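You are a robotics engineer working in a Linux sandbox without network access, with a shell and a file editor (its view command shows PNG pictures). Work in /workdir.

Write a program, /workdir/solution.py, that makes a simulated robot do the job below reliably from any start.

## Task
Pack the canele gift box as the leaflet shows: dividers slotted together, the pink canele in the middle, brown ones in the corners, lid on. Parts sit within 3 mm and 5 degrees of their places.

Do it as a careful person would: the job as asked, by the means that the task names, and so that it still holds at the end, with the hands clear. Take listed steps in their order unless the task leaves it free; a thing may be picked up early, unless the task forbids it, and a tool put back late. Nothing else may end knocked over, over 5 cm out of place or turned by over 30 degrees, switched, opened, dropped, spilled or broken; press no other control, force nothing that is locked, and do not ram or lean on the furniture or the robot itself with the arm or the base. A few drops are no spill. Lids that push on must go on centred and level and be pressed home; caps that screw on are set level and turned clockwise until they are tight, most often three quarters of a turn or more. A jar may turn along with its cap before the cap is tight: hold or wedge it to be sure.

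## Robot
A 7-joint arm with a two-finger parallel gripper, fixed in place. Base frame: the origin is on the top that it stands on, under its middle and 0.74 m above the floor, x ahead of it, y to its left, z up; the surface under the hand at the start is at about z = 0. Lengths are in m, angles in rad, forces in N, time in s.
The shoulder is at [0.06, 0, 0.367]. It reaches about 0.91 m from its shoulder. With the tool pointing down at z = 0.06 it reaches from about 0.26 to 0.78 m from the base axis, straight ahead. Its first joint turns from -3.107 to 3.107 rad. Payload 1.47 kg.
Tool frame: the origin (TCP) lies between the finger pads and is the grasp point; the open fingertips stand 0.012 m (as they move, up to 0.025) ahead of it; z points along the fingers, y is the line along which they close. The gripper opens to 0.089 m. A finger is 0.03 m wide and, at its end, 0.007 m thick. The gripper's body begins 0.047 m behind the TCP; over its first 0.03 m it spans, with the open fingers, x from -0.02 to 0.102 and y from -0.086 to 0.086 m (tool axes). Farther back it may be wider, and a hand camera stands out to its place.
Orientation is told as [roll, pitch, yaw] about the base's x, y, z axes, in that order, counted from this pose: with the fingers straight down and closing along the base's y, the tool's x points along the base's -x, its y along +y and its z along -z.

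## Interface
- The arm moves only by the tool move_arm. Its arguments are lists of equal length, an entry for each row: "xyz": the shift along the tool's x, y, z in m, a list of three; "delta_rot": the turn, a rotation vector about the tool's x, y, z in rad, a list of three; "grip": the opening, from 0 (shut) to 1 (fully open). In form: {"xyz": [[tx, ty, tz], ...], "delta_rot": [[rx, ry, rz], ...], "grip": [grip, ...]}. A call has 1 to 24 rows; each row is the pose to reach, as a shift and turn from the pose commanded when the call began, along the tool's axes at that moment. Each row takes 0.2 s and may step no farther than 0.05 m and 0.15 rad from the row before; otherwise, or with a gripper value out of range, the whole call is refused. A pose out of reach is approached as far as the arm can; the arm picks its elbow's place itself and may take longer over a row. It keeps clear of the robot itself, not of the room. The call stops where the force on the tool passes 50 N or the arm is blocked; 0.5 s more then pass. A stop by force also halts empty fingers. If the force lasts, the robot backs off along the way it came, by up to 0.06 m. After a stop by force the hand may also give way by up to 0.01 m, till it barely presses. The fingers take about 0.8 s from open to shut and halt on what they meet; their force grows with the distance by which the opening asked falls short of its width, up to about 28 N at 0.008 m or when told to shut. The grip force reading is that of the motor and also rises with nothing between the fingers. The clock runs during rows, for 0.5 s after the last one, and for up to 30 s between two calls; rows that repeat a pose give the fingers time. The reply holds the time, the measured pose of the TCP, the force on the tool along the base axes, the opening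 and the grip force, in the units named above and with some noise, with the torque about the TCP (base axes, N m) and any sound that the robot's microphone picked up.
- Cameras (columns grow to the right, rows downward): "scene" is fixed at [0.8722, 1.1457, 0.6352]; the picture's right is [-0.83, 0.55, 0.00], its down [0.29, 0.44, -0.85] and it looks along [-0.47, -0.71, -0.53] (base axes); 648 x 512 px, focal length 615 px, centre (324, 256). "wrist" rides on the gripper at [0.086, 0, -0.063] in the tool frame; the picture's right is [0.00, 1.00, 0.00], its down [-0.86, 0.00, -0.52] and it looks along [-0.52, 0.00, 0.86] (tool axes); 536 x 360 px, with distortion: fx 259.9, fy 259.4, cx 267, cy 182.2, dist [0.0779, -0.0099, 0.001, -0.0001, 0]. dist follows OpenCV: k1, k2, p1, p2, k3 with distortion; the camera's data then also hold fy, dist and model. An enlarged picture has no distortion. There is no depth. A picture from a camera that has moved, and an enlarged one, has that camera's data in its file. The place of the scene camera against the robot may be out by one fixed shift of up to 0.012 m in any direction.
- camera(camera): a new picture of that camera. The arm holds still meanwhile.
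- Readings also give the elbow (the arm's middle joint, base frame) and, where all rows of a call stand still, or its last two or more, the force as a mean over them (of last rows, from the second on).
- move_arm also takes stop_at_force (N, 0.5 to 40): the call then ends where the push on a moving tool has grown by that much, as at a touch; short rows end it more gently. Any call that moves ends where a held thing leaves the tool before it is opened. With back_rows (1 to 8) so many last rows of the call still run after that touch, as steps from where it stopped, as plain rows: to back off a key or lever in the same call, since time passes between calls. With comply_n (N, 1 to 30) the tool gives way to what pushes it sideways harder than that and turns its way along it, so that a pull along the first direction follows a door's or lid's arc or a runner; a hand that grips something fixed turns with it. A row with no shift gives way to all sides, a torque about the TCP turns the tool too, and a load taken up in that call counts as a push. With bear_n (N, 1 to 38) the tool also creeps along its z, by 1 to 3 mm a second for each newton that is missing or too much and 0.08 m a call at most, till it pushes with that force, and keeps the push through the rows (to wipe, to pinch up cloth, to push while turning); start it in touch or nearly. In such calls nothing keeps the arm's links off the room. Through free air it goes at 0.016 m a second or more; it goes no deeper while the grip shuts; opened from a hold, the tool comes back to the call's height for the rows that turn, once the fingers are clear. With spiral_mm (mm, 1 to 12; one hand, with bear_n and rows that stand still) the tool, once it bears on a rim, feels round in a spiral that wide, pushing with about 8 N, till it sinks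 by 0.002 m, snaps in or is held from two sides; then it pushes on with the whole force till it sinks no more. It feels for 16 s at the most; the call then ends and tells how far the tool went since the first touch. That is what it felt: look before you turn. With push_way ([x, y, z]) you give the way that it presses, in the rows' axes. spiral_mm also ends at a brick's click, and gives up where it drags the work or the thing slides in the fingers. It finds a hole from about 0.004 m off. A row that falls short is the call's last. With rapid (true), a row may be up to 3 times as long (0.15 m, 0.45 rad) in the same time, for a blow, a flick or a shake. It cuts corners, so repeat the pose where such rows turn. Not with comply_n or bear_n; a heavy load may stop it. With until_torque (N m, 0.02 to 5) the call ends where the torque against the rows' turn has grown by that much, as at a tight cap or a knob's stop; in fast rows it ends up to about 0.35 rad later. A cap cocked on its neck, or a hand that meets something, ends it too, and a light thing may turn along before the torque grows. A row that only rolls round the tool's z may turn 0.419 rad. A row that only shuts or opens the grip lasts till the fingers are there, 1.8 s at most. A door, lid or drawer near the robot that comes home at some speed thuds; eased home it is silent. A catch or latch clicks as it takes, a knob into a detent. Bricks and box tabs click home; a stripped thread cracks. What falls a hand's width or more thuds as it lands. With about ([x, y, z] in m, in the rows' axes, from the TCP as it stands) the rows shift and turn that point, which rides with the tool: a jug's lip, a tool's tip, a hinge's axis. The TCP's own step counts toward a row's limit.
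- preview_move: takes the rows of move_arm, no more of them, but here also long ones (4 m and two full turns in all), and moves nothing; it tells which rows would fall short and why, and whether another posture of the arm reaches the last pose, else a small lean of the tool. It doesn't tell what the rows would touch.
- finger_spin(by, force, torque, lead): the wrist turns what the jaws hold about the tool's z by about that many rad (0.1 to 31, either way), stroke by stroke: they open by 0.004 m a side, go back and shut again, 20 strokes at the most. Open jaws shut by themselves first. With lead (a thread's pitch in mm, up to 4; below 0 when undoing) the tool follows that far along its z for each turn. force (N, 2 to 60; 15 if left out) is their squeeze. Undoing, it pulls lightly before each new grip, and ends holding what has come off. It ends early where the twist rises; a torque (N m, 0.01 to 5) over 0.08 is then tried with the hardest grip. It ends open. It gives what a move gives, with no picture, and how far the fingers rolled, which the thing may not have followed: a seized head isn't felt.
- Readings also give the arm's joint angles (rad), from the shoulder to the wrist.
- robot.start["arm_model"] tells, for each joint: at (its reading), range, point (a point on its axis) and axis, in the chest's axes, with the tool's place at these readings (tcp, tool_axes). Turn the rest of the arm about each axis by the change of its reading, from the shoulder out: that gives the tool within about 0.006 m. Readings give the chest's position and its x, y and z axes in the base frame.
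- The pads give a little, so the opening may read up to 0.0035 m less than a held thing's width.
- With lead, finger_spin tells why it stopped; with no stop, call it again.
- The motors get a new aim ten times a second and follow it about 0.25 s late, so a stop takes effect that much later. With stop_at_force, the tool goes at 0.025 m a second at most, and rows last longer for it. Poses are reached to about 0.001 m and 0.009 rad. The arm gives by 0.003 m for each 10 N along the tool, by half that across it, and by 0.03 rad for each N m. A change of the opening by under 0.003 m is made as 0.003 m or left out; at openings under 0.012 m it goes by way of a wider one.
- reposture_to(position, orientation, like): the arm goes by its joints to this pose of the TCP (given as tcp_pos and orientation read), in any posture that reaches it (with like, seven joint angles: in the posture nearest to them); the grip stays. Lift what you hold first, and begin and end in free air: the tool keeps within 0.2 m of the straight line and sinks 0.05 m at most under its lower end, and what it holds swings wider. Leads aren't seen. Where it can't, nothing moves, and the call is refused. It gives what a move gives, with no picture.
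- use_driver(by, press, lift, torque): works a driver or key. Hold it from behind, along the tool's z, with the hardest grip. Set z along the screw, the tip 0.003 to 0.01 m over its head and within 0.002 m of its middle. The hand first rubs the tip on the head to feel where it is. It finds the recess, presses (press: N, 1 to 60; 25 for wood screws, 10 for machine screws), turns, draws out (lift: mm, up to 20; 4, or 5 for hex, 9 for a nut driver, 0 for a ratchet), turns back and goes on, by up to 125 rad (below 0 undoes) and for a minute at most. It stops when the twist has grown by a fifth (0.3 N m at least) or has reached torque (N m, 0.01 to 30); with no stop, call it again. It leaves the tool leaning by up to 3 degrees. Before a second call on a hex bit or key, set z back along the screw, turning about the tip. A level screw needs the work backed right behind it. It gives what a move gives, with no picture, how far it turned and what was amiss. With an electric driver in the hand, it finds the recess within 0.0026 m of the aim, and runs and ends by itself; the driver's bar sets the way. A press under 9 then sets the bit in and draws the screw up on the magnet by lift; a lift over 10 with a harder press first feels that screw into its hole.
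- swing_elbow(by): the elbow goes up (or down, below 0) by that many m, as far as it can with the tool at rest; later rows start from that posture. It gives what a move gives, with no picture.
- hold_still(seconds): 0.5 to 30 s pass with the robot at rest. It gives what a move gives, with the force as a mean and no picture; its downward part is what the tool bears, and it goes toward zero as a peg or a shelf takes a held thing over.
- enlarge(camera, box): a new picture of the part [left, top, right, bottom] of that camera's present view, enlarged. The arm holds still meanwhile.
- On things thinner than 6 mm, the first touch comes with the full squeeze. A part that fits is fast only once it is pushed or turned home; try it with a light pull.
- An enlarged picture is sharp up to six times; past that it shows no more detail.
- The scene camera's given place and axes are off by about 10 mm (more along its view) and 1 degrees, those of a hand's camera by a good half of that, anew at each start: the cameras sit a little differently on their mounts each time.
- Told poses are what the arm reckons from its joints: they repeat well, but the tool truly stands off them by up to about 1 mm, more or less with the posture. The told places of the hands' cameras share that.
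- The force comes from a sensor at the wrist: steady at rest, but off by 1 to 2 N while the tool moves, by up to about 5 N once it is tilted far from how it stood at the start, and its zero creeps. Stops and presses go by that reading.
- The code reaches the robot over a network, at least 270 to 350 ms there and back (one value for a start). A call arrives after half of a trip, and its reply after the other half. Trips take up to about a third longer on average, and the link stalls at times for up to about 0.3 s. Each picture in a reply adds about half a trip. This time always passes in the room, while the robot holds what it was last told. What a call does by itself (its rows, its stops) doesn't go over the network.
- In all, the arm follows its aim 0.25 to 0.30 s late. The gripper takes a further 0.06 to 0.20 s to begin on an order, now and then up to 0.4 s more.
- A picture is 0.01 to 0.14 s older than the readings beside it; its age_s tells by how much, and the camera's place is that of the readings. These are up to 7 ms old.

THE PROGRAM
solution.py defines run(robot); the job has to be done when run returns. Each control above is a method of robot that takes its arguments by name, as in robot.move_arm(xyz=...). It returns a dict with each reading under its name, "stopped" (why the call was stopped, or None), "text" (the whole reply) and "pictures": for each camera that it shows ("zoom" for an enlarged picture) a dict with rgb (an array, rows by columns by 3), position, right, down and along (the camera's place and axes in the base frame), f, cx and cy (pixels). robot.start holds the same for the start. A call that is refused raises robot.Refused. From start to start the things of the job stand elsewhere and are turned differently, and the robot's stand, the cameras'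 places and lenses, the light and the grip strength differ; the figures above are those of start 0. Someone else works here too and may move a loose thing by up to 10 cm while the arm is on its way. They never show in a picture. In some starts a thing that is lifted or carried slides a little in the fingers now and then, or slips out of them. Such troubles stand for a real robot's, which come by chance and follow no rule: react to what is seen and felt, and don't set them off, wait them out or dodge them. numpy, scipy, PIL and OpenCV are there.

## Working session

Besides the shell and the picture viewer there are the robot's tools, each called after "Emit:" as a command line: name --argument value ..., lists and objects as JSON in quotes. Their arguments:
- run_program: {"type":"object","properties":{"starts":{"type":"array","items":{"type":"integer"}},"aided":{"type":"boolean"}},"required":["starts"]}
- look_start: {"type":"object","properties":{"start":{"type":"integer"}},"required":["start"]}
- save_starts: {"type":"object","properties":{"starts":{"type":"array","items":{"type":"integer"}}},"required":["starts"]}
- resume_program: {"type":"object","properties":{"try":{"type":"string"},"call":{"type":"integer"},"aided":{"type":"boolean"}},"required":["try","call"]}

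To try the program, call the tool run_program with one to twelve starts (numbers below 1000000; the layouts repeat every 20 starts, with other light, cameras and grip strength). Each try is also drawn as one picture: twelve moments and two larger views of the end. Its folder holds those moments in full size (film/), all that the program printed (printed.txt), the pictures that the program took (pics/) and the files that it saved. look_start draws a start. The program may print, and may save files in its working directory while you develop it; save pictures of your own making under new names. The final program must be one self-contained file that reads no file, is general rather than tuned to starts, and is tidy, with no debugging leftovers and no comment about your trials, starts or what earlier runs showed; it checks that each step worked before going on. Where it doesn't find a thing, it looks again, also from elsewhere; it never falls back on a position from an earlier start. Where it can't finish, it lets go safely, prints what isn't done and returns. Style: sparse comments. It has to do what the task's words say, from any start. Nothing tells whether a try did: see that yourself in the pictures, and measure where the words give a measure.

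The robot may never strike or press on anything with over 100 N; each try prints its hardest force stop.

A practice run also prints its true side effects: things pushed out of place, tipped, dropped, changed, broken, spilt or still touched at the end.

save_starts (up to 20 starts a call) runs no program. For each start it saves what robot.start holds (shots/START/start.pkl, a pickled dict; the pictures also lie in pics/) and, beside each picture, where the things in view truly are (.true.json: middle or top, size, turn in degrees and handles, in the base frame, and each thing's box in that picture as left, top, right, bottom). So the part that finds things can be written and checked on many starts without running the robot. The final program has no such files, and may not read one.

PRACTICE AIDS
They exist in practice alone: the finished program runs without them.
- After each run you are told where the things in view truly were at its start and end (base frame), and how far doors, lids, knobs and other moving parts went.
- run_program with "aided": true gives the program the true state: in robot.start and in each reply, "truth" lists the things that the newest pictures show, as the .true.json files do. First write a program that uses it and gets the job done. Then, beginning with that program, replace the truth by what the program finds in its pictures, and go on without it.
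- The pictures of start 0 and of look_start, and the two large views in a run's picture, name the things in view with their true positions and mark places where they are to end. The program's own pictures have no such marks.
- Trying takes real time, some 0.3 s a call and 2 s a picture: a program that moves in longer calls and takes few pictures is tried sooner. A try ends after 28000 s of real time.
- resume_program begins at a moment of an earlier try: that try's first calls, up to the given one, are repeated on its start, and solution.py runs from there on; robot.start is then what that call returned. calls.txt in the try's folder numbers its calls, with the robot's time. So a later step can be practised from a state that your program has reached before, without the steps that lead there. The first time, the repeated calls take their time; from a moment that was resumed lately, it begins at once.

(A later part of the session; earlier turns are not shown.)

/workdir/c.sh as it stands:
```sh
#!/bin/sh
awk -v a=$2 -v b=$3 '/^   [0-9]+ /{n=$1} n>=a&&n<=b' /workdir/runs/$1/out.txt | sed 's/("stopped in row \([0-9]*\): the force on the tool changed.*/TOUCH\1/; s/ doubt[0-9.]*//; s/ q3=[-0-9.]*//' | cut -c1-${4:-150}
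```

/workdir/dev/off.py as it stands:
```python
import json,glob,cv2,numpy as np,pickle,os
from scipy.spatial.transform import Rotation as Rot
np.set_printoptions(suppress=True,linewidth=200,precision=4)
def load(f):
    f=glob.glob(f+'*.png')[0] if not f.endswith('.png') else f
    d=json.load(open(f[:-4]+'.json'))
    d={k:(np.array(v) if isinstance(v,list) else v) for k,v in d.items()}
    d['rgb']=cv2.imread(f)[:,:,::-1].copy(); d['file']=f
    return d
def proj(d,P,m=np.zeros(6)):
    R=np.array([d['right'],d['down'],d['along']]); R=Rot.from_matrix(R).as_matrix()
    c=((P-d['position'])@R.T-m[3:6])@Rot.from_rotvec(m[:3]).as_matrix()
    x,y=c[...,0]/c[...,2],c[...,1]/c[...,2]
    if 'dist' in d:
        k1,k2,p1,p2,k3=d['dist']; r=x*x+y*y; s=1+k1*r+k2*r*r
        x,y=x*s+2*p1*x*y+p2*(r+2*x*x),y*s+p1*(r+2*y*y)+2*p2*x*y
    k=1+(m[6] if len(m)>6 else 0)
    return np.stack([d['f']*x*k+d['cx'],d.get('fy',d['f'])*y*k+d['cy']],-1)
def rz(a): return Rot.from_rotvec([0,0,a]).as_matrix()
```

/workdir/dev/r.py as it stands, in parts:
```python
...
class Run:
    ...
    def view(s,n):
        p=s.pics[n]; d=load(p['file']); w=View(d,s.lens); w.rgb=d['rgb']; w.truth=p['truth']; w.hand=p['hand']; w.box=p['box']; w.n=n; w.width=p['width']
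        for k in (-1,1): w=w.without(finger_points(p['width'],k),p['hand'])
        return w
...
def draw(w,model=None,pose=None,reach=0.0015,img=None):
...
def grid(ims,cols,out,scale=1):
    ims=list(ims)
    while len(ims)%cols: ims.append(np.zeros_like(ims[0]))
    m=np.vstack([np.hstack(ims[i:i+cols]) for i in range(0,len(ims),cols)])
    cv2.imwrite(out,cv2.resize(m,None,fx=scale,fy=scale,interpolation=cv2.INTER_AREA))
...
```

Emit:
run_program --starts '[140,141,142,143,144,145,146,147,148,149,138,139]' --aided true

```text
start 140: the program ran to its end; ended at 663 s after 373 calls; force stops 0; side effects: none; picture: runs/042_start140/film.png
truly, at the start (base frame, m): paulownia box middle [0.476, 0.33, 0.016], turned 98.0 degrees; box divider middle [0.493, 0.472, 0.023], turned -178.0 degrees; box divider middle [0.492, 0.506, 0.023], turned -178.0 degrees; box divider middle [0.491, 0.54, 0.023], turned -178.0 degrees; box divider middle [0.49, 0.574, 0.023], turned -178.0 degrees; plain canele middle [0.375, 0.005, 0.029], turned 90.0 degrees; plain canele middle [0.375, 0.08, 0.029], turned 107.0 degrees; plain canele middle [0.375, 0.155, 0.029], turned 124.0 degrees; plain canele middle [0.45, 0.005, 0.029], turned 141.0 degrees; matcha canele middle [0.45, 0.08, 0.029], turned 158.0 degrees; matcha canele middle [0.45, 0.155, 0.029], turned 175.0 degrees; matcha canele middle [0.525, 0.005, 0.029], turned -168.0 degrees; matcha canele middle [0.525, 0.08, 0.029], turned -151.0 degrees; berry canele middle [0.525, 0.155, 0.029], turned -134.0 degrees; wooden box lid middle [0.396, 0.738, 0.036], turned 25.0 degrees; canele board middle [0.45, 0.08, 0.005], turned 90.0 degrees
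truly, at the end (base frame, m): paulownia box middle [0.478, 0.331, 0.016], turned 98.0 degrees; wooden box lid middle [0.478, 0.332, 0.042], turned -82.0 degrees; canele box leaflet middle [0.21, 0.372, 0.133], turned 90.0 degrees; divider board middle [0.491, 0.524, 0.01], turned 91.0 degrees; canele board middle [0.45, 0.08, 0.005], turned 90.0 degrees
T 214 pack_canele the move was stopped: stopped in row 5: the held thing left the tool; the commanded pose is now the measured one
The gift box is packed.
off 0.6 0.8 1.0 0.8 0.6 0.6 1.3 1.1 0.5 calls 373

start 141: the program ran to its end; ended at 585 s after 344 calls; force stops 0; side effects: none; picture: runs/042_start141/film.png
truly, at the start (base frame, m): paulownia box middle [0.405, 0.373, 0.016], turned 83.0 degrees; box divider middle [0.414, 0.524, 0.023], turned -174.0 degrees; box divider middle [0.41, 0.557, 0.023], turned -174.0 degrees; box divider middle [0.407, 0.591, 0.023], turned -174.0 degrees; box divider middle [0.403, 0.625, 0.023], turned -174.0 degrees; plain canele middle [0.33, 0.045, 0.029], turned 21.0 degrees; plain canele middle [0.325, 0.13, 0.029], turned 107.0 degrees; plain canele middle [0.325, 0.205, 0.029], turned 124.0 degrees; plain canele middle [0.4, 0.055, 0.029], turned 141.0 degrees; matcha canele middle [0.4, 0.13, 0.029], turned 158.0 degrees; matcha canele middle [0.4, 0.205, 0.029], turned 175.0 degrees; matcha canele middle [0.475, 0.055, 0.029], turned -168.0 degrees; matcha canele middle [0.475, 0.13, 0.029], turned -151.0 degrees; berry canele middle [0.475, 0.205, 0.029], turned -134.0 degrees; wooden box lid middle [0.396, 0.768, 0.036], turned 178.0 degrees; canele box leaflet middle [0.158, 0.382, 0.133], turned 89.0 degrees
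truly, at the end (base frame, m): paulownia box middle [0.407, 0.375, 0.016], turned 83.0 degrees; wooden box lid middle [0.407, 0.375, 0.042], turned 173.0 degrees; canele box leaflet middle [0.158, 0.382, 0.133], turned 89.0 degrees; divider board middle [0.408, 0.573, 0.01], turned 96.0 degrees; canele board middle [0.4, 0.13, 0.005], turned 90.0 degrees
The gift box is packed.
off 1.5 0.9 0.9 0.7 1.3 1.3 1.4 0.6 0.5 calls 344

start 142: the program ran to its end; ended at 621 s after 356 calls; force stops 0; side effects: none; picture: runs/042_start142/film.png
truly, at the start (base frame, m): paulownia box middle [0.405, 0.37, 0.016], turned 90.0 degrees; box divider middle [0.42, 0.529, 0.023], turned -178.0 degrees; box divider middle [0.419, 0.563, 0.023], turned -178.0 degrees; box divider middle [0.418, 0.597, 0.023], turned -178.0 degrees; box divider middle [0.417, 0.631, 0.023], turned -178.0 degrees; plain canele middle [0.325, 0.055, 0.029], turned 90.0 degrees; plain canele middle [0.325, 0.13, 0.029], turned 107.0 degrees; plain canele middle [0.325, 0.205, 0.029], turned 124.0 degrees; plain canele middle [0.4, 0.055, 0.029], turned 141.0 degrees; matcha canele middle [0.4, 0.13, 0.029], turned 158.0 degrees; matcha canele middle [0.4, 0.205, 0.029], turned 175.0 degrees; matcha canele middle [0.443, -0.017, 0.019], turned -98.0 degrees; matcha canele middle [0.475, 0.13, 0.029], turned -151.0 degrees; berry canele middle [0.475, 0.205, 0.029], turned -134.0 degrees; wooden box lid middle [0.312, 0.791, 0.036], turned -15.0 degrees; canele board middle [0.4, 0.13, 0.005], turned 90.0 degrees
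truly, at the end (base frame, m): paulownia box middle [0.405, 0.371, 0.016], turned 90.0 degrees; wooden box lid middle [0.405, 0.372, 0.042], turned -1.0 degrees; canele box leaflet middle [0.16, 0.402, 0.133], turned 88.0 degrees; divider board middle [0.419, 0.581, 0.01], turned 92.0 degrees; canele board middle [0.4, 0.13, 0.005], turned 90.0 degrees
The gift box is packed.
off 1.3 1.2 1.3 2.4 1.0 1.8 1.5 0.7 1.1 calls 356

start 143: the program ran to its end; ended at 591 s after 338 calls; force stops 0; side effects: none; picture: runs/042_start143/film.png
truly, at the start (base frame, m): paulownia box middle [0.392, 0.363, 0.016], turned 92.0 degrees; box divider middle [0.4, 0.524, 0.023], turned -180.0 degrees; box divider middle [0.4, 0.558, 0.023], turned -180.0 degrees; box divider middle [0.4, 0.592, 0.023], turned -180.0 degrees; box divider middle [0.4, 0.626, 0.023], turned -180.0 degrees; plain canele middle [0.325, 0.055, 0.029], turned 90.0 degrees; plain canele middle [0.325, 0.13, 0.029], turned 107.0 degrees; plain canele middle [0.325, 0.205, 0.029], turned 124.0 degrees; plain canele middle [0.4, 0.055, 0.029], turned 141.0 degrees; matcha canele middle [0.4, 0.13, 0.029], turned 158.0 degrees; matcha canele middle [0.4, 0.205, 0.029], turned 175.0 degrees; matcha canele middle [0.467, 0.019, 0.029], turned 25.0 degrees; matcha canele middle [0.475, 0.13, 0.029], turned -151.0 degrees; berry canele middle [0.475, 0.205, 0.029], turned -134.0 degrees; wooden box lid middle [0.351, 0.786, 0.036], turned -166.0 degrees; canele board middle [0.4, 0.13, 0.005], turned 90.0 degrees
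truly, at the end (base frame, m): paulownia box middle [0.391, 0.363, 0.016], turned 93.0 degrees; wooden box lid middle [0.392, 0.363, 0.042], turned -178.0 degrees; canele box leaflet middle [0.157, 0.421, 0.133], turned 90.0 degrees; divider board middle [0.4, 0.573, 0.01], turned 90.0 degrees; canele board middle [0.4, 0.13, 0.005], turned 90.0 degrees
The gift box is packed.
off 0.9 1.3 1.1 1.2 0.9 1.5 0.9 1.6 1.5 calls 338

start 144: the simulator could not run this start; take another

start 145: the program ran to its end; ended at 684 s after 385 calls; force stops 0; side effects: none; picture: runs/042_start145/film.png
truly, at the start (base frame, m): paulownia box middle [0.364, 0.336, 0.016], turned 99.0 degrees; box divider middle [0.35, 0.474, 0.023], turned -180.0 degrees; box divider middle [0.35, 0.508, 0.023], turned -180.0 degrees; box divider middle [0.35, 0.542, 0.023], turned -180.0 degrees; box divider middle [0.35, 0.576, 0.023], turned -180.0 degrees; plain canele middle [0.275, 0.005, 0.029], turned 90.0 degrees; plain canele middle [0.275, 0.08, 0.029], turned 107.0 degrees; plain canele middle [0.275, 0.155, 0.029], turned 124.0 degrees; plain canele middle [0.35, 0.005, 0.029], turned 141.0 degrees; matcha canele middle [0.35, 0.08, 0.029], turned 158.0 degrees; matcha canele middle [0.356, 0.183, 0.029], turned 40.0 degrees; matcha canele middle [0.419, -0.022, 0.029], turned -79.0 degrees; matcha canele middle [0.425, 0.08, 0.029], turned -151.0 degrees; berry canele middle [0.425, 0.155, 0.029], turned -134.0 degrees; wooden box lid middle [0.315, 0.73, 0.036], turned -77.0 degrees; canele board middle [0.35, 0.08, 0.005], turned 90.0 degrees
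truly, at the end (base frame, m): paulownia box middle [0.364, 0.336, 0.016], turned 100.0 degrees; wooden box lid middle [0.364, 0.336, 0.042], turned -170.0 degrees; canele box leaflet middle [0.118, 0.38, 0.133], turned 89.0 degrees; divider board middle [0.35, 0.523, 0.01], turned 90.0 degrees; canele board middle [0.35, 0.08, 0.005], turned 90.0 degrees
The gift box is packed.
off 1.5 1.9 0.9 0.9 1.2 1.2 0.6 0.8 0.5 calls 385

start 146: the program ran to its end; ended at 642 s after 362 calls; force stops 0; side effects: none; picture: runs/042_start146/film.png
truly, at the start (base frame, m): paulownia box middle [0.368, -0.415, 0.016], turned -1.0 degrees; box divider middle [0.524, -0.4, 0.023], turned 90.0 degrees; box divider middle [0.558, -0.4, 0.023], turned 90.0 degrees; box divider middle [0.592, -0.4, 0.023], turned 90.0 degrees; box divider middle [0.626, -0.4, 0.023], turned 90.0 degrees; plain canele middle [0.055, -0.325, 0.029], turned 0.0 degrees; plain canele middle [0.13, -0.325, 0.029], turned 17.0 degrees; plain canele middle [0.205, -0.325, 0.029], turned 34.0 degrees; plain canele middle [0.055, -0.4, 0.029], turned 51.0 degrees; matcha canele middle [0.13, -0.4, 0.029], turned 68.0 degrees; matcha canele middle [0.205, -0.4, 0.029], turned 85.0 degrees; matcha canele middle [0.055, -0.475, 0.029], turned 102.0 degrees; matcha canele middle [0.13, -0.475, 0.029], turned 119.0 degrees; berry canele middle [0.205, -0.475, 0.029], turned 136.0 degrees; wooden box lid middle [0.753, -0.341, 0.036], turned -88.0 degrees; canele board middle [0.13, -0.4, 0.005], turned 0.0 degrees
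truly, at the end (base frame, m): paulownia box middle [0.369, -0.416, 0.016], turned -1.0 degrees; wooden box lid middle [0.369, -0.416, 0.042], turned -91.0 degrees; canele box leaflet middle [0.322, -0.159, 0.133], turned -1.0 degrees; divider board middle [0.575, -0.4, 0.01], turned -1.0 degrees; canele board middle [0.13, -0.4, 0.005], turned 0.0 degrees
The gift box is packed.
off 1.0 1.5 0.7 1.8 1.7 0.6 1.1 1.5 1.5 calls 362

start 147: the program ran to its end; ended at 583 s after 335 calls; force stops 0; side effects: none; picture: runs/042_start147/film.png
truly, at the start (base frame, m): paulownia box middle [0.354, 0.384, 0.016], turned 80.0 degrees; box divider middle [0.363, 0.526, 0.023], turned -179.0 degrees; box divider middle [0.363, 0.56, 0.023], turned -179.0 degrees; box divider middle [0.362, 0.594, 0.023], turned -179.0 degrees; box divider middle [0.361, 0.628, 0.023], turned -179.0 degrees; plain canele middle [0.275, 0.055, 0.029], turned 90.0 degrees; plain canele middle [0.275, 0.13, 0.029], turned 107.0 degrees; plain canele middle [0.275, 0.205, 0.029], turned 124.0 degrees; plain canele middle [0.35, 0.055, 0.029], turned 141.0 degrees; matcha canele middle [0.35, 0.13, 0.029], turned 158.0 degrees; matcha canele middle [0.35, 0.205, 0.029], turned 175.0 degrees; matcha canele middle [0.425, 0.055, 0.029], turned -168.0 degrees; matcha canele middle [0.425, 0.13, 0.029], turned -151.0 degrees; berry canele middle [0.425, 0.205, 0.029], turned -134.0 degrees; wooden box lid middle [0.274, 0.785, 0.036], turned 22.0 degrees; canele box leaflet middle [0.11, 0.391, 0.133], turned 92.0 degrees
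truly, at the end (base frame, m): paulownia box middle [0.353, 0.385, 0.016], turned 80.0 degrees; wooden box lid middle [0.353, 0.385, 0.042], turned -10.0 degrees; canele box leaflet middle [0.11, 0.391, 0.133], turned 92.0 degrees; divider board middle [0.362, 0.576, 0.01], turned 91.0 degrees; canele board middle [0.35, 0.13, 0.005], turned 90.0 degrees
The gift box is packed.
off 1.3 1.2 0.9 2.0 0.7 0.9 0.8 1.0 1.1 calls 335

start 148: the program ran to its end; ended at 697 s after 415 calls; force stops 0; side effects: none; picture: runs/042_start148/film.png
truly, at the start (base frame, m): paulownia box middle [0.463, 0.316, 0.016], turned 91.0 degrees; box divider middle [0.462, 0.474, 0.023], turned 179.0 degrees; box divider middle [0.463, 0.508, 0.023], turned 179.0 degrees; box divider middle [0.463, 0.542, 0.023], turned 179.0 degrees; box divider middle [0.463, 0.576, 0.023], turned 179.0 degrees; plain canele middle [0.375, 0.005, 0.029], turned 90.0 degrees; plain canele middle [0.375, 0.08, 0.029], turned 107.0 degrees; plain canele middle [0.375, 0.155, 0.029], turned 124.0 degrees; plain canele middle [0.45, 0.005, 0.029], turned 141.0 degrees; matcha canele middle [0.45, 0.08, 0.029], turned 158.0 degrees; matcha canele middle [0.46, 0.166, 0.029], turned 45.0 degrees; matcha canele middle [0.525, 0.005, 0.029], turned -168.0 degrees; matcha canele middle [0.525, 0.08, 0.029], turned -151.0 degrees; berry canele middle [0.525, 0.155, 0.029], turned -134.0 degrees; wooden box lid middle [0.409, 0.735, 0.036], turned -174.0 degrees; canele box leaflet middle [0.217, 0.326, 0.133], turned 89.0 degrees
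truly, at the end (base frame, m): paulownia box middle [0.465, 0.323, 0.016], turned 93.0 degrees; wooden box lid middle [0.465, 0.323, 0.042], turned -176.0 degrees; canele box leaflet middle [0.217, 0.326, 0.133], turned 89.0 degrees; divider board middle [0.463, 0.524, 0.01], turned 89.0 degrees; canele board middle [0.45, 0.08, 0.005], turned 90.0 degrees
T 178 pack_canele the green canele is not clearly seen
The gift box is packed.
off 1.4 0.7 1.9 0.7 2.2 0.6 1.4 1.1 1.1 calls 415

start 149: the program ran to its end; ended at 632 s after 357 calls; force stops 0; side effects: none; picture: runs/042_start149/film.png
truly, at the start (base frame, m): paulownia box middle [0.371, 0.325, 0.016], turned 86.0 degrees; box divider middle [0.367, 0.477, 0.023], turned -179.0 degrees; box divider middle [0.367, 0.511, 0.023], turned -179.0 degrees; box divider middle [0.366, 0.545, 0.023], turned -179.0 degrees; box divider middle [0.365, 0.579, 0.023], turned -179.0 degrees; plain canele middle [0.274, -0.015, 0.029], turned 77.0 degrees; plain canele middle [0.275, 0.08, 0.029], turned 107.0 degrees; plain canele middle [0.275, 0.155, 0.029], turned 124.0 degrees; plain canele middle [0.35, 0.005, 0.029], turned 141.0 degrees; matcha canele middle [0.35, 0.08, 0.029], turned 158.0 degrees; matcha canele middle [0.35, 0.155, 0.029], turned 175.0 degrees; matcha canele middle [0.425, 0.005, 0.029], turned -168.0 degrees; matcha canele middle [0.425, 0.08, 0.029], turned -151.0 degrees; berry canele middle [0.425, 0.155, 0.029], turned -134.0 degrees; wooden box lid middle [0.441, 0.733, 0.036], turned -87.0 degrees; canele board middle [0.35, 0.08, 0.005], turned 90.0 degrees
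truly, at the end (base frame, m): paulownia box middle [0.371, 0.325, 0.016], turned 87.0 degrees; wooden box lid middle [0.371, 0.324, 0.042], turned -93.0 degrees; canele box leaflet middle [0.127, 0.425, 0.133], turned 92.0 degrees; divider board middle [0.366, 0.526, 0.01], turned 92.0 degrees; canele board middle [0.35, 0.08, 0.005], turned 90.0 degrees
The gift box is packed.
off 1.1 0.7 0.7 0.8 1.7 0.9 0.9 1.3 1.1 calls 356

start 138: the program ran to its end; ended at 892 s after 509 calls; force stops 0; side effects: none; picture: runs/042_start138/film.png
truly, at the start (base frame, m): paulownia box middle [0.285, 0.379, 0.016], turned 77.0 degrees; box divider middle [0.294, 0.539, 0.023], turned -174.0 degrees; box divider middle [0.29, 0.573, 0.023], turned -174.0 degrees; box divider middle [0.287, 0.607, 0.023], turned -174.0 degrees; box divider middle [0.283, 0.641, 0.023], turned -174.0 degrees; plain canele middle [0.234, 0.035, 0.029], turned -57.0 degrees; plain canele middle [0.225, 0.13, 0.029], turned 107.0 degrees; plain canele middle [0.225, 0.205, 0.029], turned 124.0 degrees; plain canele middle [0.3, 0.055, 0.029], turned 141.0 degrees; matcha canele middle [0.3, 0.13, 0.029], turned 158.0 degrees; matcha canele middle [0.3, 0.205, 0.029], turned 175.0 degrees; matcha canele middle [0.367, 0.001, 0.024], turned -130.0 degrees; matcha canele middle [0.375, 0.13, 0.029], turned -151.0 degrees; berry canele middle [0.375, 0.205, 0.029], turned -134.0 degrees; wooden box lid middle [0.298, 0.784, 0.036], turned 90.0 degrees; canele box leaflet middle [0.061, 0.431, 0.133], turned 91.0 degrees
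truly, at the end (base frame, m): paulownia box middle [0.286, 0.378, 0.016], turned 77.0 degrees; wooden box lid middle [0.285, 0.377, 0.042], turned 77.0 degrees; canele box leaflet middle [0.061, 0.431, 0.133], turned 91.0 degrees; divider board middle [0.288, 0.59, 0.01], turned 96.0 degrees; canele board middle [0.3, 0.13, 0.005], turned 90.0 degrees; yellow t-shirt middle [-0.169, 0.441, 0.039], its own corners (two of the hem, then the upper outer ends) [[-0.09, 0.449, 0.007], [-0.161, 0.437, 0.006], [-0.218, 0.539, 0.006], [-0.115, 0.365, 0.006]], the middle of its top edge [-0.256, 0.465, 0.013], 20% lying open
T 25 pack_divider the move was stopped: stopped in row 4: the held thing left the tool; the commanded pose is now the measured one
T 199 pack_canele the move was stopped: stopped in row 9: the held thing left the tool; the commanded pose is now the measured one
The gift box is packed.
off 0.5 0.5 1.2 0.5 1.2 0.5 2.2 1.0 0.5 calls 509

start 139: the program ran to its end; ended at 781 s after 427 calls; force stops 0; side effects: none; picture: runs/042_start139/film.png
truly, at the start (base frame, m): paulownia box middle [0.326, 0.381, 0.016], turned 99.0 degrees; box divider middle [0.276, 0.535, 0.023], turned -177.0 degrees; box divider middle [0.274, 0.569, 0.023], turned -177.0 degrees; box divider middle [0.272, 0.603, 0.023], turned -177.0 degrees; box divider middle [0.271, 0.637, 0.023], turned -177.0 degrees; plain canele middle [0.225, 0.055, 0.029], turned 90.0 degrees; plain canele middle [0.225, 0.13, 0.029], turned 107.0 degrees; plain canele middle [0.225, 0.205, 0.029], turned 124.0 degrees; plain canele middle [0.3, 0.055, 0.029], turned 141.0 degrees; matcha canele middle [0.3, 0.13, 0.029], turned 158.0 degrees; matcha canele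 middle [0.3, 0.205, 0.029], turned 175.0 degrees; matcha canele middle [0.367, 0.02, 0.029], turned 115.0 degrees; matcha canele middle [0.375, 0.13, 0.029], turned -151.0 degrees; berry canele middle [0.375, 0.205, 0.029], turned -134.0 degrees; wooden box lid middle [0.227, 0.786, 0.036], turned 95.0 degrees; canele board middle [0.3, 0.13, 0.005], turned 90.0 degrees
truly, at the end (base frame, m): paulownia box middle [0.327, 0.381, 0.016], turned 99.0 degrees; wooden box lid middle [0.327, 0.381, 0.042], turned 9.0 degrees; canele box leaflet middle [0.061, 0.431, 0.133], turned 91.0 degrees; divider board middle [0.273, 0.585, 0.01], turned 93.0 degrees; canele board middle [0.3, 0.13, 0.005], turned 90.0 degrees
T 203 pack_canele the move was stopped: stopped in row 8: the held thing left the tool; the commanded pose is now the measured one
T 347 move_canele the move was stopped: stopped in row 5: the held thing left the tool; the commanded pose is now the measured one
T 347 pack_canele the move was stopped: stopped in row 5: the held thing left the tool; the commanded pose is now the measured one
The gift box is packed.
off 1.0 0.8 1.4 0.7 1.1 0.8 0.8 0.8 1.1 calls 427
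```

```bash
cd /workdir; ls runs/042_start144 2>&1 | head; grep -n "STEP\|TROUBLE\|LOCATE" runs/042_start148/out.txt | cut -c1-170; grep "track_box" runs/042_start148/out.txt | awk '{print $1,$4,$5,$7}' | tr '\n' ';'; sed -i "s/03\[79\]_/042_/" dev/h13.py; sed -i "s/^for d in sorted(glob.glob('\/workdir\/runs\/042_\*')):/for d in [d for d in sorted(glob.glob('\/workdir\/runs\/042_*')) if os.path.exists(d+'\/log.pkl')]:/" dev/h13.py; python dev/h13.py
```

```text
ls: cannot access 'runs/042_start144': No such file or directory
1:STEP get_bearings
12:STEP pack_divider white
34:STEP pack_divider white
56:STEP pack_divider red
78:STEP pack_divider red
104:STEP pack_canele
112:   LOCATED [525.9 155.0 10.0 y0.0 t0.0] m1.00 ('err', array([ 0.9, -0. , -0.5]), 'true', [0.525, 0.155, 0.029], 'tilt', 0)
131:STEP pack_canele
138:   LOCATED [461.0 166.0 10.0 y0.0 t0.0] m0.89 ('err', array([ 1. ,  0. , -0.5]), 'true', [0.46, 0.166, 0.029], 'tilt', 0)
157:STEP pack_canele
164:   LOCATED [450.9 80.0 10.0 y0.0 t0.0] m0.94 ('err', array([ 0.9,  0. , -0.5]), 'true', [0.45, 0.08, 0.029], 'tilt', 0)
183:STEP pack_canele
191:   LOCATE failed, best 0.32407407407407407
192:TROUBLE pack_canele the green canele is not clearly seen call 178
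195:STEP pack_canele
209:   LOCATED [479.7 148.3 10.0 y0.0 t0.0] m0.89 ('err', array([ 0.7, -0.7, -0.5]), 'true', [0.479, 0.149, 0.029], 'tilt', 0)
229:STEP pack_canele
236:   LOCATED [526.2 4.7 10.0 y0.0 t0.0] m0.94 ('err', array([ 1.2, -0.3, -0.5]), 'true', [0.525, 0.005, 0.029], 'tilt', 0)
269:STEP pack_canele
277:   LOCATED [375.9 155.1 10.0 y0.0 t0.0] m0.74 ('err', array([ 0.9,  0.1, -0.5]), 'true', [0.375, 0.155, 0.029], 'tilt', 0)
342:STEP pack_canele
349:   LOCATED [376.0 79.8 10.0 y0.0 t0.0] m0.65 ('err', array([ 1. , -0.2, -0.5]), 'true', [0.375, 0.08, 0.029], 'tilt', 0)
368:STEP pack_canele
375:   LOCATED [450.8 4.3 10.0 y0.0 t0.0] m0.74 ('err', array([ 0.8, -0.7, -0.5]), 'true', [0.45, 0.005, 0.029], 'tilt', 0)
394:STEP pack_canele
401:   LOCATED [375.8 4.4 10.0 y0.0 t0.0] m0.76 ('err', array([ 0.8, -0.6, -0.5]), 'true', [0.375, 0.005, 0.029], 'tilt', 0)
420:STEP check_caneles
423:STEP pack_lid
fit#26 [464.1 316.5 y1.4;fit#35 [463.9 316.8 y1.4;fit#46 [463.9 316.4 y1.3;fit#54 [463.8 317.2 y1.3;fit#64 [463.9 316.1 y1.3;fit#73 [463.8 316.5 y1.5;fit#84 [463.9 316.4 y1.5;fit#93 [464.2 316.7 y1.5;fit#110 [464.2 316.3 y1.4;fit#121 [464.2 316.6 y1.5;fit#134 [464.2 316.2 y1.5;fit#145 [464.1 316.9 y1.5;fit#158 [464.2 316.3 y1.5;fit#169 [464.2 316.4 y1.4;fit#186 [464.3 316.7 y1.4;fit#188 [464.2 316.7 y1.4;fit#201 [464.1 316.0 y1.3;fit#213 [464.2 316.6 y1.4;fit#226 [464.1 315.8 y1.4;fit#237 [464.2 316.6 y1.4;fit#250 [464.0 316.7 y1.4;fit#264 [464.3 316.2 y1.4;fit#275 [463.9 316.0 y1.2;fit#288 [465.1 317.9 y1.9;fit#301 [465.8 322.4 y3.0;fit#305 [465.7 322.4 y3.0;fit#319 [466.2 323.3 y3.3;fit#332 [466.1 323.1 y3.2;fit#343 [466.3 323.3 y3.3;fit#356 [466.2 322.6 y3.5;fit#367 [466.4 323.3 y3.3;fit#380 [466.2 322.7 y3.4;fit#391 [466.2 323.4 y3.3;fit#393 [466.3 323.4 y3.3;138 [-93.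  -1. 133.] -0.2 box in leaf [131. -57.]
139 [-93.   3. 133.] -1.0 box in leaf [173. -46.]
140 [-94.  -4. 133.] -0.0 box in leaf [175. -45.]
141 [-90.  36. 133.] 1.9 box in leaf [159.  25.]
142 [-95.  -1. 133.] 0.3 box in leaf [150. -24.]
143 [-93.   5. 133.] -1.6 box in leaf [143. -46.]
145 [-92.   0. 133.] -0.7 box in leaf [155. -37.]
146 [-92.  -1. 133.] -0.1 box in leaf [163.  50.]
147 [-91.  -4. 133.] 0.4 box in leaf [152. -20.]
148 [-93.  -1. 133.] 0.4 box in leaf [156.  -1.]
149 [-85.   1. 133.] 2.1 box in leaf [ 151. -116.]
[[ 138.   203.    -0.     0.4   -0.3    0.    20.5   20.5   20.5  204.5  338.9  106.9]
 [ 138.   206.     0.2   -0.3    0.7    0.1   19.2   18.9   84.9  227.3  391.5  191. ]
 [ 138.   251.    -0.1    0.4   -0.3    0.1   21.2   21.2   21.2  204.5  338.6  107. ]
 [ 138.   254.     0.1   -0.3    0.7    0.1   21.4   20.9   85.7  228.   391.5  191.4]
 [ 138.   266.    -0.1    0.4   -0.2    0.1   24.5   24.5   24.5  204.6  338.4  107.6]
 [ 138.   269.     0.1   -0.2    0.7    0.1   24.4   24.3   85.   227.3  391.7  191.1]
 [ 138.   426.    -0.     0.3   -0.3    0.    24.3   24.3   24.3  207.1  279.   107.5]
 [ 138.   429.    -0.6   -0.3    0.7    0.    24.4   24.3   79.6  228.2  391.9  191.6]
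 [ 138.   459.    -0.5    0.7   -0.3    0.    19.3   19.3   21.8  204.7  338.2  107.8]
 [ 138.   462.     0.3   -0.3    0.7    0.2   19.4   19.2   85.1  227.3  390.5  191.4]
 [ 138.   483.    -0.5    0.7   -0.3    0.    24.    24.    24.   206.3  279.5  107.1]
 [ 138.   486.    -0.6   -0.3    0.7    0.    24.2   24.    85.2  227.3  392.   191.5]
 [ 139.   271.    -0.2    0.8    0.6    0.1   21.8   21.8   21.8  183.8  173.3  111.2]
 [ 139.   274.    -0.6    0.6    0.6    0.1   75.9   21.8   75.9  224.8  129.7  102.5]
 [ 141.   192.    -0.     0.5    0.5    0.1   20.5   21.4   21.4  293.6  388.   107.6]
 [ 141.   297.    -0.4    0.7    0.4    0.1   23.3   23.3   23.3  290.7   89.7  111.2]
 [ 141.   300.    -1.     0.4    0.5    0.    77.9   23.3   77.9  316.1   45.4  102.3]
 [ 142.   273.    -0.     0.5    0.7    0.    17.    21.2   21.2  298.8  454.9  107.5]
 [ 143.   219.    -0.2    0.6    0.5    0.1   11.7   18.    18.   280.1  245.9  111.3]
 [ 143.   243.    -0.4    0.6    0.3    0.1   23.2   26.6   26.6  272.   158.4  111.9]
 [ 143.   263.    -0.2    0.8    0.5    0.    94.2   18.6   94.2  333.6  360.3  191.9]
 [ 143.   310.     0.6    0.5   -0.3    0.    11.6   11.6   11.6  290.8  273.6  107.8]
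 [ 143.   313.     0.8   -0.3    0.5    0.1   11.6   11.6   95.2  332.9  360.5  191.7]
 [ 146.   142.    -0.2    0.6   -0.3    0.     8.     8.     8.   131.7 -338.   111.4]
 [ 146.   183.    -0.     0.5    0.4    0.    18.9   23.1   23.1  386.4 -304.3  107.4]
 [ 146.   270.     0.1    0.5    0.5    0.1   16.    25.2   25.2  441.  -305.   107.7]
 [ 146.   278.    -0.2    0.6   -0.3    0.1   23.4   23.4   23.4   49.8 -335.1  111.2]
 [ 147.   243.    -0.6    0.5    0.5    0.1   66.9   20.    66.9  261.2  134.3  101.8]
 [ 147.   258.     0.     0.5    0.6    0.1   24.1   25.2   25.2  250.8  458.4  108. ]
 [ 147.   289.    -0.4    0.8    0.5    0.    22.    22.    22.   240.3  103.5  111.6]
 [ 147.   292.    -0.8    0.5    0.5    0.1   75.7   22.    77.3  261.    58.5  102.2]
 [ 147.   307.    -0.2    0.4   -0.3    0.    20.9   20.9   20.9  252.4  294.8  107.6]
 [ 147.   310.     0.3   -0.3    0.7    0.1   23.    20.9   95.7  295.5  395.3  191.8]
 [ 148.   149.    -0.2    0.6   -0.3    0.1   12.6   12.6   12.6  393.2   81.7  111.9]
 [ 148.   182.    -0.3    0.7   -0.2    0.    13.2   13.2   13.2  368.1  272.2  107.8]
 [ 148.   185.    -0.3   -0.2    0.4    0.1   34.4   13.2   84.7  405.6  315.6  191.8]
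 [ 148.   340.     0.     0.5    0.6    0.1   17.9   23.8   23.8  356.   401.7  107.8]
 [ 148.   371.    -0.2    0.6    0.4    0.1   18.5   18.5   18.5  341.6   54.3  111.6]]
```

```bash
cd /workdir; ./c.sh 042_start148 258 310 150 | cut -c1-150
```

```text
   259 move t432 [375.9 155.   77. ] F[0.3, 0.6, 0.4] w43.1/43.0 g0.1 q=0.2,-0.2,2.7,0.2,0.2,0.3 e0.64  
   260 move t434 [375.9 155.3  60.4] F[0.1, 0.6, 0.4] w43.1/43.0 g0.1 q=0.3,-0.1,2.6,0.2,0.2,0.3 e0.63 touch3 
   261 move t436 [376.1 155.3  60.5] F[0.2, 0.5, 0.4] w32.5/29.7 g8.3 q=0.3,-0.1,2.7,0.2,0.2,0.3 e0.63  
   262 move t438 [375.2 155.3 110.1] F[0.0, 0.4, 0.1] w32.5/29.7 g7.3 q=0.1,-0.2,2.7,0.1,0.3,0.4 e0.65  
   263 move t442 [517.3 372.5 112.3] F[0.0, 0.7, 0.1] w32.5/29.7 g7.8 q=0.7,-0.1,1.7,0.1,0.7,0.6 e0.56  
     fit#264 track_box box [464.3 316.2 0.0 y1.4 t0.0] d[ 0.2 -0.6  0. ] m1.00 n43 err [1.3 0.2 0. ] tyaw 91.0 ttilt 0
   265 move t443 [517.8 371.6 102.5] F[0.2, 0.4, 0.2] w32.5/29.7 g7.7 q=0.7,-0.1,1.7,0.1,0.7,0.6 e0.56  
   266 move t447 [518.3 372.3  62.2] F[0.1, 0.6, 0.3] w32.5/29.7 g8.0 q=0.8,-0.1,1.7,0.1,0.6,0.6 e0.54 touch3 
   267 move t449 [517.8 371.8  56.7] F[0.1, 0.6, 0.5] w32.5/29.7 g8.2 q=0.8,-0.1,1.7,0.1,0.6,0.6 e0.53 touch2.5 
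   268 move t450 [517.8 371.8  56.8] F[0.0, 0.8, 0.7] w41.2/41.0 g0.0 q=0.8,-0.1,1.7,0.1,0.6,0.6 e0.53  
   269 move t452 [517.7 371.7  76.6] F[-0.1, 0.8, 0.5] w41.2/41.0 g0.1 q=0.8,-0.1,1.7,0.1,0.7,0.6 e0.54  
   270 move t453 [517.2 371.3  89.5] F[-0.1, 0.6, 0.4] w41.2/41.0 g0.1 q=0.7,-0.1,1.7,0.1,0.7,0.6 e0.55  
   271 move t455 [458.2 370.1 108.2] F[0.2, 0.7, 0.7] w41.2/43.0 g0.1 q=0.6,-0.4,2.2,-0.2,0.2,1.0 e0.59  
   272 repo t456 [457.7 370.4 107.8] F[0.1, 0.7, 0.6] w41.2/-1.0 g0.0 q=0.5,0.0,2.1,-0.8,0.3,1.5 e0.60  
   274 move t458 [405.2 314.3 190.9] F[0.1, 0.8, 0.2] w88.7/88.8 g0.0 q=0.1,0.1,2.4,-0.6,0.4,1.3 e0.65  
     fit#275 track_box box [463.9 316.0 0.0 y1.2 t0.0] d[-0.3 -0.2  0. ] m1.00 n52 err [0.9 1.  0. ] tyaw 91.0 ttilt 0
     fit#273 canele_in_cell can-brown [518.9 370.9 6.0 y1.2 t0.0] d[ 1.7 -0.7  0. ] m0.83 n20 err [ 0.9 -0.1 -0.5] tyaw 123.0 ttilt 0
     fit#273 canele_in_cell can-brown [518.9 370.9 6.0 y0.0 t0.0] d[-0.2 -0.7  0. ] m0.83 n20 err [ 0.9 -0.1 -0.5] tyaw 123.0 ttilt 0
   276 move t461 [519.1 371.7  72. ] F[0.0, 0.5, 0.8] w43.1/43.0 g0.0 q=0.8,0.2,1.7,-0.2,0.7,0.8 e0.54  
   277 move t463 [519.4 370.7  56.9] F[0.1, 0.8, 1.4] w43.1/43.0 g0.1 q=0.8,0.2,1.7,-0.2,0.7,0.8 e0.53 touch3 
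   278 move t465 [519.  371.2  57.8] F[0.7, 0.9, 2.8] w31.9/29.7 g7.9 q=0.8,0.2,1.7,-0.3,0.7,0.8 e0.53  
   279 move t466 [519.5 370.7  62.4] F[0.0, 0.6, 0.3] w31.9/29.7 g8.4 q=0.8,0.2,1.7,-0.2,0.7,0.8 e0.53  
   280 move t467 [517.4 371.7  63.1] F[0.1, 0.6, 0.3] w31.9/29.7 g7.9 q=0.8,0.2,1.7,-0.2,0.7,0.8 e0.53 touch3 
   281 move t470 [517.3 371.6  57.7] F[0.1, 0.8, 0.7] w31.9/29.7 g7.7 q=0.8,0.2,1.7,-0.2,0.7,0.8 e0.53 touch2.5 TOUCH8
   282 move t471 [517.4 371.5  57.6] F[0.1, 0.6, 0.4] w41.2/41.0 g0.1 q=0.8,0.2,1.7,-0.2,0.7,0.8 e0.53  
   283 move t473 [517.1 370.6  77.5] F[-0.4, 0.9, 0.7] w41.2/41.0 g0.0 q=0.8,0.2,1.7,-0.2,0.7,0.8 e0.54  
   284 move t474 [517.3 371.2  89.6] F[-0.2, 0.6, 0.4] w41.2/41.0 g0.0 q=0.7,0.2,1.7,-0.2,0.7,0.8 e0.55  
   285 move t476 [459.  369.9 108. ] F[0.2, 1.2, 1.3] w41.2/43.0 g0.1 q=0.5,-0.1,2.1,-0.6,0.3,1.4 e0.60  
   287 move t478 [405.  314.9 191.6] F[0.1, 0.7, 0.5] w88.7/88.8 g0.0 q=0.1,-0.1,2.4,-0.6,0.4,1.3 e0.65  
     fit#288 track_box box [465.1 317.9 0.0 y1.9 t0.0] d[1.2 2.  0. ] m1.00 n52 err [1.1 0.9 0. ] tyaw 92.0 ttilt 0
     fit#286 canele_in_cell can-brown [516.4 371.1 6.0 y1.9 t0.0] d[-1.5 -2.9  0. ] m0.88 n21 err [ 1.4  0.1 -0.5] tyaw 124.0 ttilt 0
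     fit#286 canele_in_cell can-brown [516.2 371.2 6.0 y0.0 t0.0] d[0.4 1.1 0. ] m0.88 n21 err [ 1.2  0.2 -0.5] tyaw 124.0 ttilt 0
   289 move t481 [515.9 370.7  72.1] F[0.1, 0.2, 0.2] w43.1/43.0 g0.1 q=0.8,0.1,1.7,-0.1,0.7,0.7 e0.54  
   290 move t483 [516.7 370.9  56.9] F[0.2, 0.7, 0.9] w43.1/43.0 g0.1 q=0.8,0.1,1.7,-0.1,0.6,0.7 e0.53 touch3 
   291 move t484 [517.2 370.6  57.9] F[1.7, -0.8, 2.8] w32.5/29.7 g7.0 q=0.8,0.1,1.7,-0.1,0.6,0.7 e0.53  
   292 move t486 [516.2 370.6  62.5] F[0.0, 0.7, 0.1] w32.5/29.7 g6.9 q=0.8,0.1,1.7,-0.1,0.6,0.7 e0.54  
   293 move t487 [518.4 373.8  62.8] F[0.1, 0.6, 0.3] w32.5/29.7 g6.5 q=0.8,0.1,1.7,-0.1,0.7,0.7 e0.53 touch3 
   294 move t490 [518.6 374.4  58.1] F[0.2, 0.7, 0.2] w32.5/29.7 g6.9 q=0.8,0.1,1.7,-0.1,0.7,0.7 e0.53 touch2.5 
   295 move t491 [519.2 374.   58.3] F[0.1, 0.6, 0.4] w41.5/41.0 g0.0 q=0.8,0.1,1.7,-0.1,0.7,0.7 e0.53  
   296 move t493 [518.9 374.6  78.4] F[0.0, 0.5, 0.3] w41.5/41.0 g0.1 q=0.8,0.1,1.7,-0.1,0.7,0.7 e0.54  
   297 move t494 [518.6 374.2  89.4] F[0.4, 0.4, 0.1] w41.5/41.0 g0.1 q=0.7,0.1,1.7,-0.1,0.7,0.7 e0.55  
   298 move t495 [458.7 372.  107.4] F[0.4, 0.4, 0.7] w41.5/43.0 g0.1 q=0.5,-0.2,2.1,-0.5,0.3,1.2 e0.59  
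   300 move t497 [405.9 315.8 191.8] F[0.3, 0.4, 0.9] w88.7/88.8 g0.1 q=0.1,-0.3,2.4,-0.6,0.4,1.2 e0.65  
     fit#301 track_box box [465.8 322.4 0.0 y3.0 t0.0] d[0.8 4.4 0. ] m1.00 n52 err [0.8 0.4 0. ] tyaw 93.0 ttilt 0
   302 move t499 [458.8 376.9 106.8] F[0.4, 0.6, 0.4] w43.7/43.0 g0.1 q=0.5,-0.2,2.1,-0.5,0.3,1.2 e0.59  
   304 move t501 [406.7 318.8 190.6] F[0.3, 0.8, 0.4] w88.7/88.8 g0.0 q=0.1,-0.3,2.4,-0.6,0.4,1.2 e0.65  
     fit#305 track_box box [465.7 322.4 0.0 y3.0 t0.0] d[-0.1  0.   0. ] m1.00 n52 err [0.7 0.4 0. ] tyaw 93.0 ttilt 0
     fit#303 canele_in_cell can-brown [518.7 373.8 6.0 y3.0 t0.0] d[ 1.2 -5.9  0. ] m0.83 n20 err [ 1.7 -0.2 -0.5] tyaw 125.0 ttilt 0
     fit#303 canele_in_cell can-brown [518.4 373.7 6.0 y0.0 t0.0] d[ 1.2 -1.9  0. ] m0.75 n18 err [ 1.4 -0.3 -0.5] tyaw 125.0 ttilt 0
   306 move t504 [519.1 373.9  72.5] F[-0.2, 0.5, 0.6] w43.1/43.0 g0.0 q=0.8,0.0,1.7,-0.0,0.7,0.6 e0.54  
   307 move t506 [519.  373.7  57.1] F[0.1, 0.5, 0.7] w43.1/43.0 g0.1 q=0.8,0.0,1.7,-0.0,0.6,0.6 e0.53 touch3 
   308 move t508 [518.8 374.3  57.8] F[1.1, 0.1, 3.2] w32.5/29.7 g6.6 q=0.8,0.0,1.7,-0.0,0.6,0.6 e0.53  
   309 move t510 [519.1 373.9  62.9] F[0.0, 0.5, 0.1] w32.5/29.7 g6.2 q=0.8,0.0,1.7,-0.0,0.6,0.6 e0.53  
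   310 move t511 [517.1 379.8  62.5] F[0.1, 0.4, 0.2] w32.5/29.7 g6.2 q=0.8,0.0,1.7,-0.0,0.7,0.6 e0.53 touch3 
```

```bash
cd /workdir; cat > dev/h15.py <<'E'
from r import *
R=Run('042_start148'); ims=[]
for n in (273,275,286,288,301,303):
    w=R.view(n); print(n,[(t['centre'],t['tilt'],t.get('foot_top_z')) for t in w.truth if t['name'] in('box divider','paulownia box')])
    if n in (273,286,303): ims.append(draw(w))
grid(ims,3,'/workdir/m1.png',0.8)
E
python dev/h15.py; grep -h "w3[0-9]\.[0-9]/29.7" runs/042_*/out.txt runs/039_*/out.txt | python -c "
import sys,re
for l in sys.stdin:
    g=re.match(r'   (\d+) move t\d+ \[([^\]]*)\] F\[([^\]]*)\]',l)
    if g and 'touch' not in l and float(g[2].split()[2])<59 and float(g[2].split()[2])>54: print(l[:100].rstrip())
"
```

```text
273 [([0.463, 0.315, 0.016], 0, [0.0, 0.032]), ([0.49, 0.316, 0.019], 0, [0.006, 0.032]), ([0.436, 0.315, 0.019], 0, [0.006, 0.032]), ([0.464, 0.289, 0.019], 0, [0.006, 0.032]), ([0.463, 0.343, 0.019], 0, [0.006, 0.032])]
275 [([0.463, 0.315, 0.016], 0, [0.0, 0.032]), ([0.49, 0.316, 0.019], 0, [0.006, 0.032]), ([0.436, 0.315, 0.019], 0, [0.006, 0.032]), ([0.464, 0.289, 0.019], 0, [0.006, 0.032]), ([0.463, 0.343, 0.019], 0, [0.006, 0.032])]
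286 [([0.464, 0.317, 0.016], 0, [0.0, 0.032]), ([0.491, 0.318, 0.019], 0, [0.006, 0.032]), ([0.437, 0.316, 0.019], 0, [0.006, 0.032]), ([0.465, 0.291, 0.019], 0, [0.006, 0.032]), ([0.463, 0.344, 0.019], 0, [0.006, 0.032])]
288 [([0.464, 0.317, 0.016], 0, [0.0, 0.032]), ([0.491, 0.318, 0.019], 0, [0.006, 0.032]), ([0.437, 0.316, 0.019], 0, [0.006, 0.032]), ([0.465, 0.291, 0.019], 0, [0.006, 0.032]), ([0.463, 0.344, 0.019], 0, [0.006, 0.032])]
301 [([0.465, 0.322, 0.016], 0, [0.0, 0.032]), ([0.492, 0.323, 0.019], 0, [0.006, 0.032]), ([0.438, 0.32, 0.019], 0, [0.006, 0.032]), ([0.467, 0.295, 0.019], 0, [0.006, 0.032]), ([0.463, 0.348, 0.019], 1, [0.006, 0.032])]
303 [([0.465, 0.322, 0.016], 0, [0.0, 0.032]), ([0.492, 0.323, 0.019], 0, [0.006, 0.032]), ([0.438, 0.32, 0.019], 0, [0.006, 0.032]), ([0.467, 0.295, 0.019], 0, [0.006, 0.032]), ([0.463, 0.348, 0.019], 1, [0.006, 0.032])]
   221 move t379 [367.2  -9.2  55.7] F[0.2, -0.1, -0.2] w31.9/29.7 g5.6 q=0.3,-0.0,2.8,0.2,0.1,1.4 e
   258 move t450 [234.6 391.   56.7] F[0.7, 0.2, 1.5] w32.3/29.7 g4.7 q=0.5,0.1,2.4,-0.2,0.3,1.5 e0.
   447 move t782 [338.9 367.6  57.3] F[0.3, -0.8, 0.1] w31.7/29.7 g5.5 q=0.5,0.1,2.3,-0.2,0.4,1.3 e0
   192 move t331 [351.5 371.1  56.9] F[-0.6, 0.4, 0.1] w32.4/29.7 g5.1 q=0.5,0.2,2.2,-0.2,0.4,1.1 e0
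   304 move t537 [427.8 289.3  56.2] F[-0.5, -0.6, 0.3] w31.6/29.7 g6.6 q=0.5,0.1,2.2,-0.1,0.4,0.6 e
   213 move t374 [ 313.6 -416.3   56.6] F[-0.9, -0.3, 0.6] w31.7/29.7 g6.6 q=0.6,0.2,2.2,-0.2,0.4,0.
   325 move t574 [ 314.5 -363.    56.1] F[-0.8, -0.8, 0.4] w32.4/29.7 g6.5 q=0.5,0.1,2.3,-0.1,0.3,0.
   240 move t401 [467.4 261.   57.1] F[0.2, 0.6, 0.8] w31.6/29.7 g7.4 q=0.6,0.2,2.2,-0.3,0.4,0.7 e0.
   278 move t465 [519.  371.2  57.8] F[0.7, 0.9, 2.8] w31.9/29.7 g7.9 q=0.8,0.2,1.7,-0.3,0.7,0.8 e0.
   291 move t484 [517.2 370.6  57.9] F[1.7, -0.8, 2.8] w32.5/29.7 g7.0 q=0.8,0.1,1.7,-0.1,0.6,0.7 e0
   308 move t508 [518.8 374.3  57.8] F[1.1, 0.1, 3.2] w32.5/29.7 g6.6 q=0.8,0.0,1.7,-0.0,0.6,0.6 e0.
   195 move t347 [593.4 312.2  56.7] F[-0.1, 0.1, 0.0] w32.0/29.7 g6.7 q=0.9,0.2,1.5,-0.2,0.7,0.8 e0
   296 move t540 [455.3 274.8  56.6] F[0.5, -0.2, -0.8] w31.2/29.7 g6.9 q=0.6,0.2,2.2,-0.2,0.4,0.7 e
   273 move t500 [455.3 386.5  56.8] F[0.1, 0.1, 0.5] w32.5/29.7 g6.6 q=0.7,0.2,1.9,-0.2,0.6,0.8 e0.
   197 move t348 [367.4  -8.3  56. ] F[0.5, -0.1, 0.1] w31.9/29.7 g4.2 q=0.3,-0.1,2.8,0.2,0.1,1.3 e0
```

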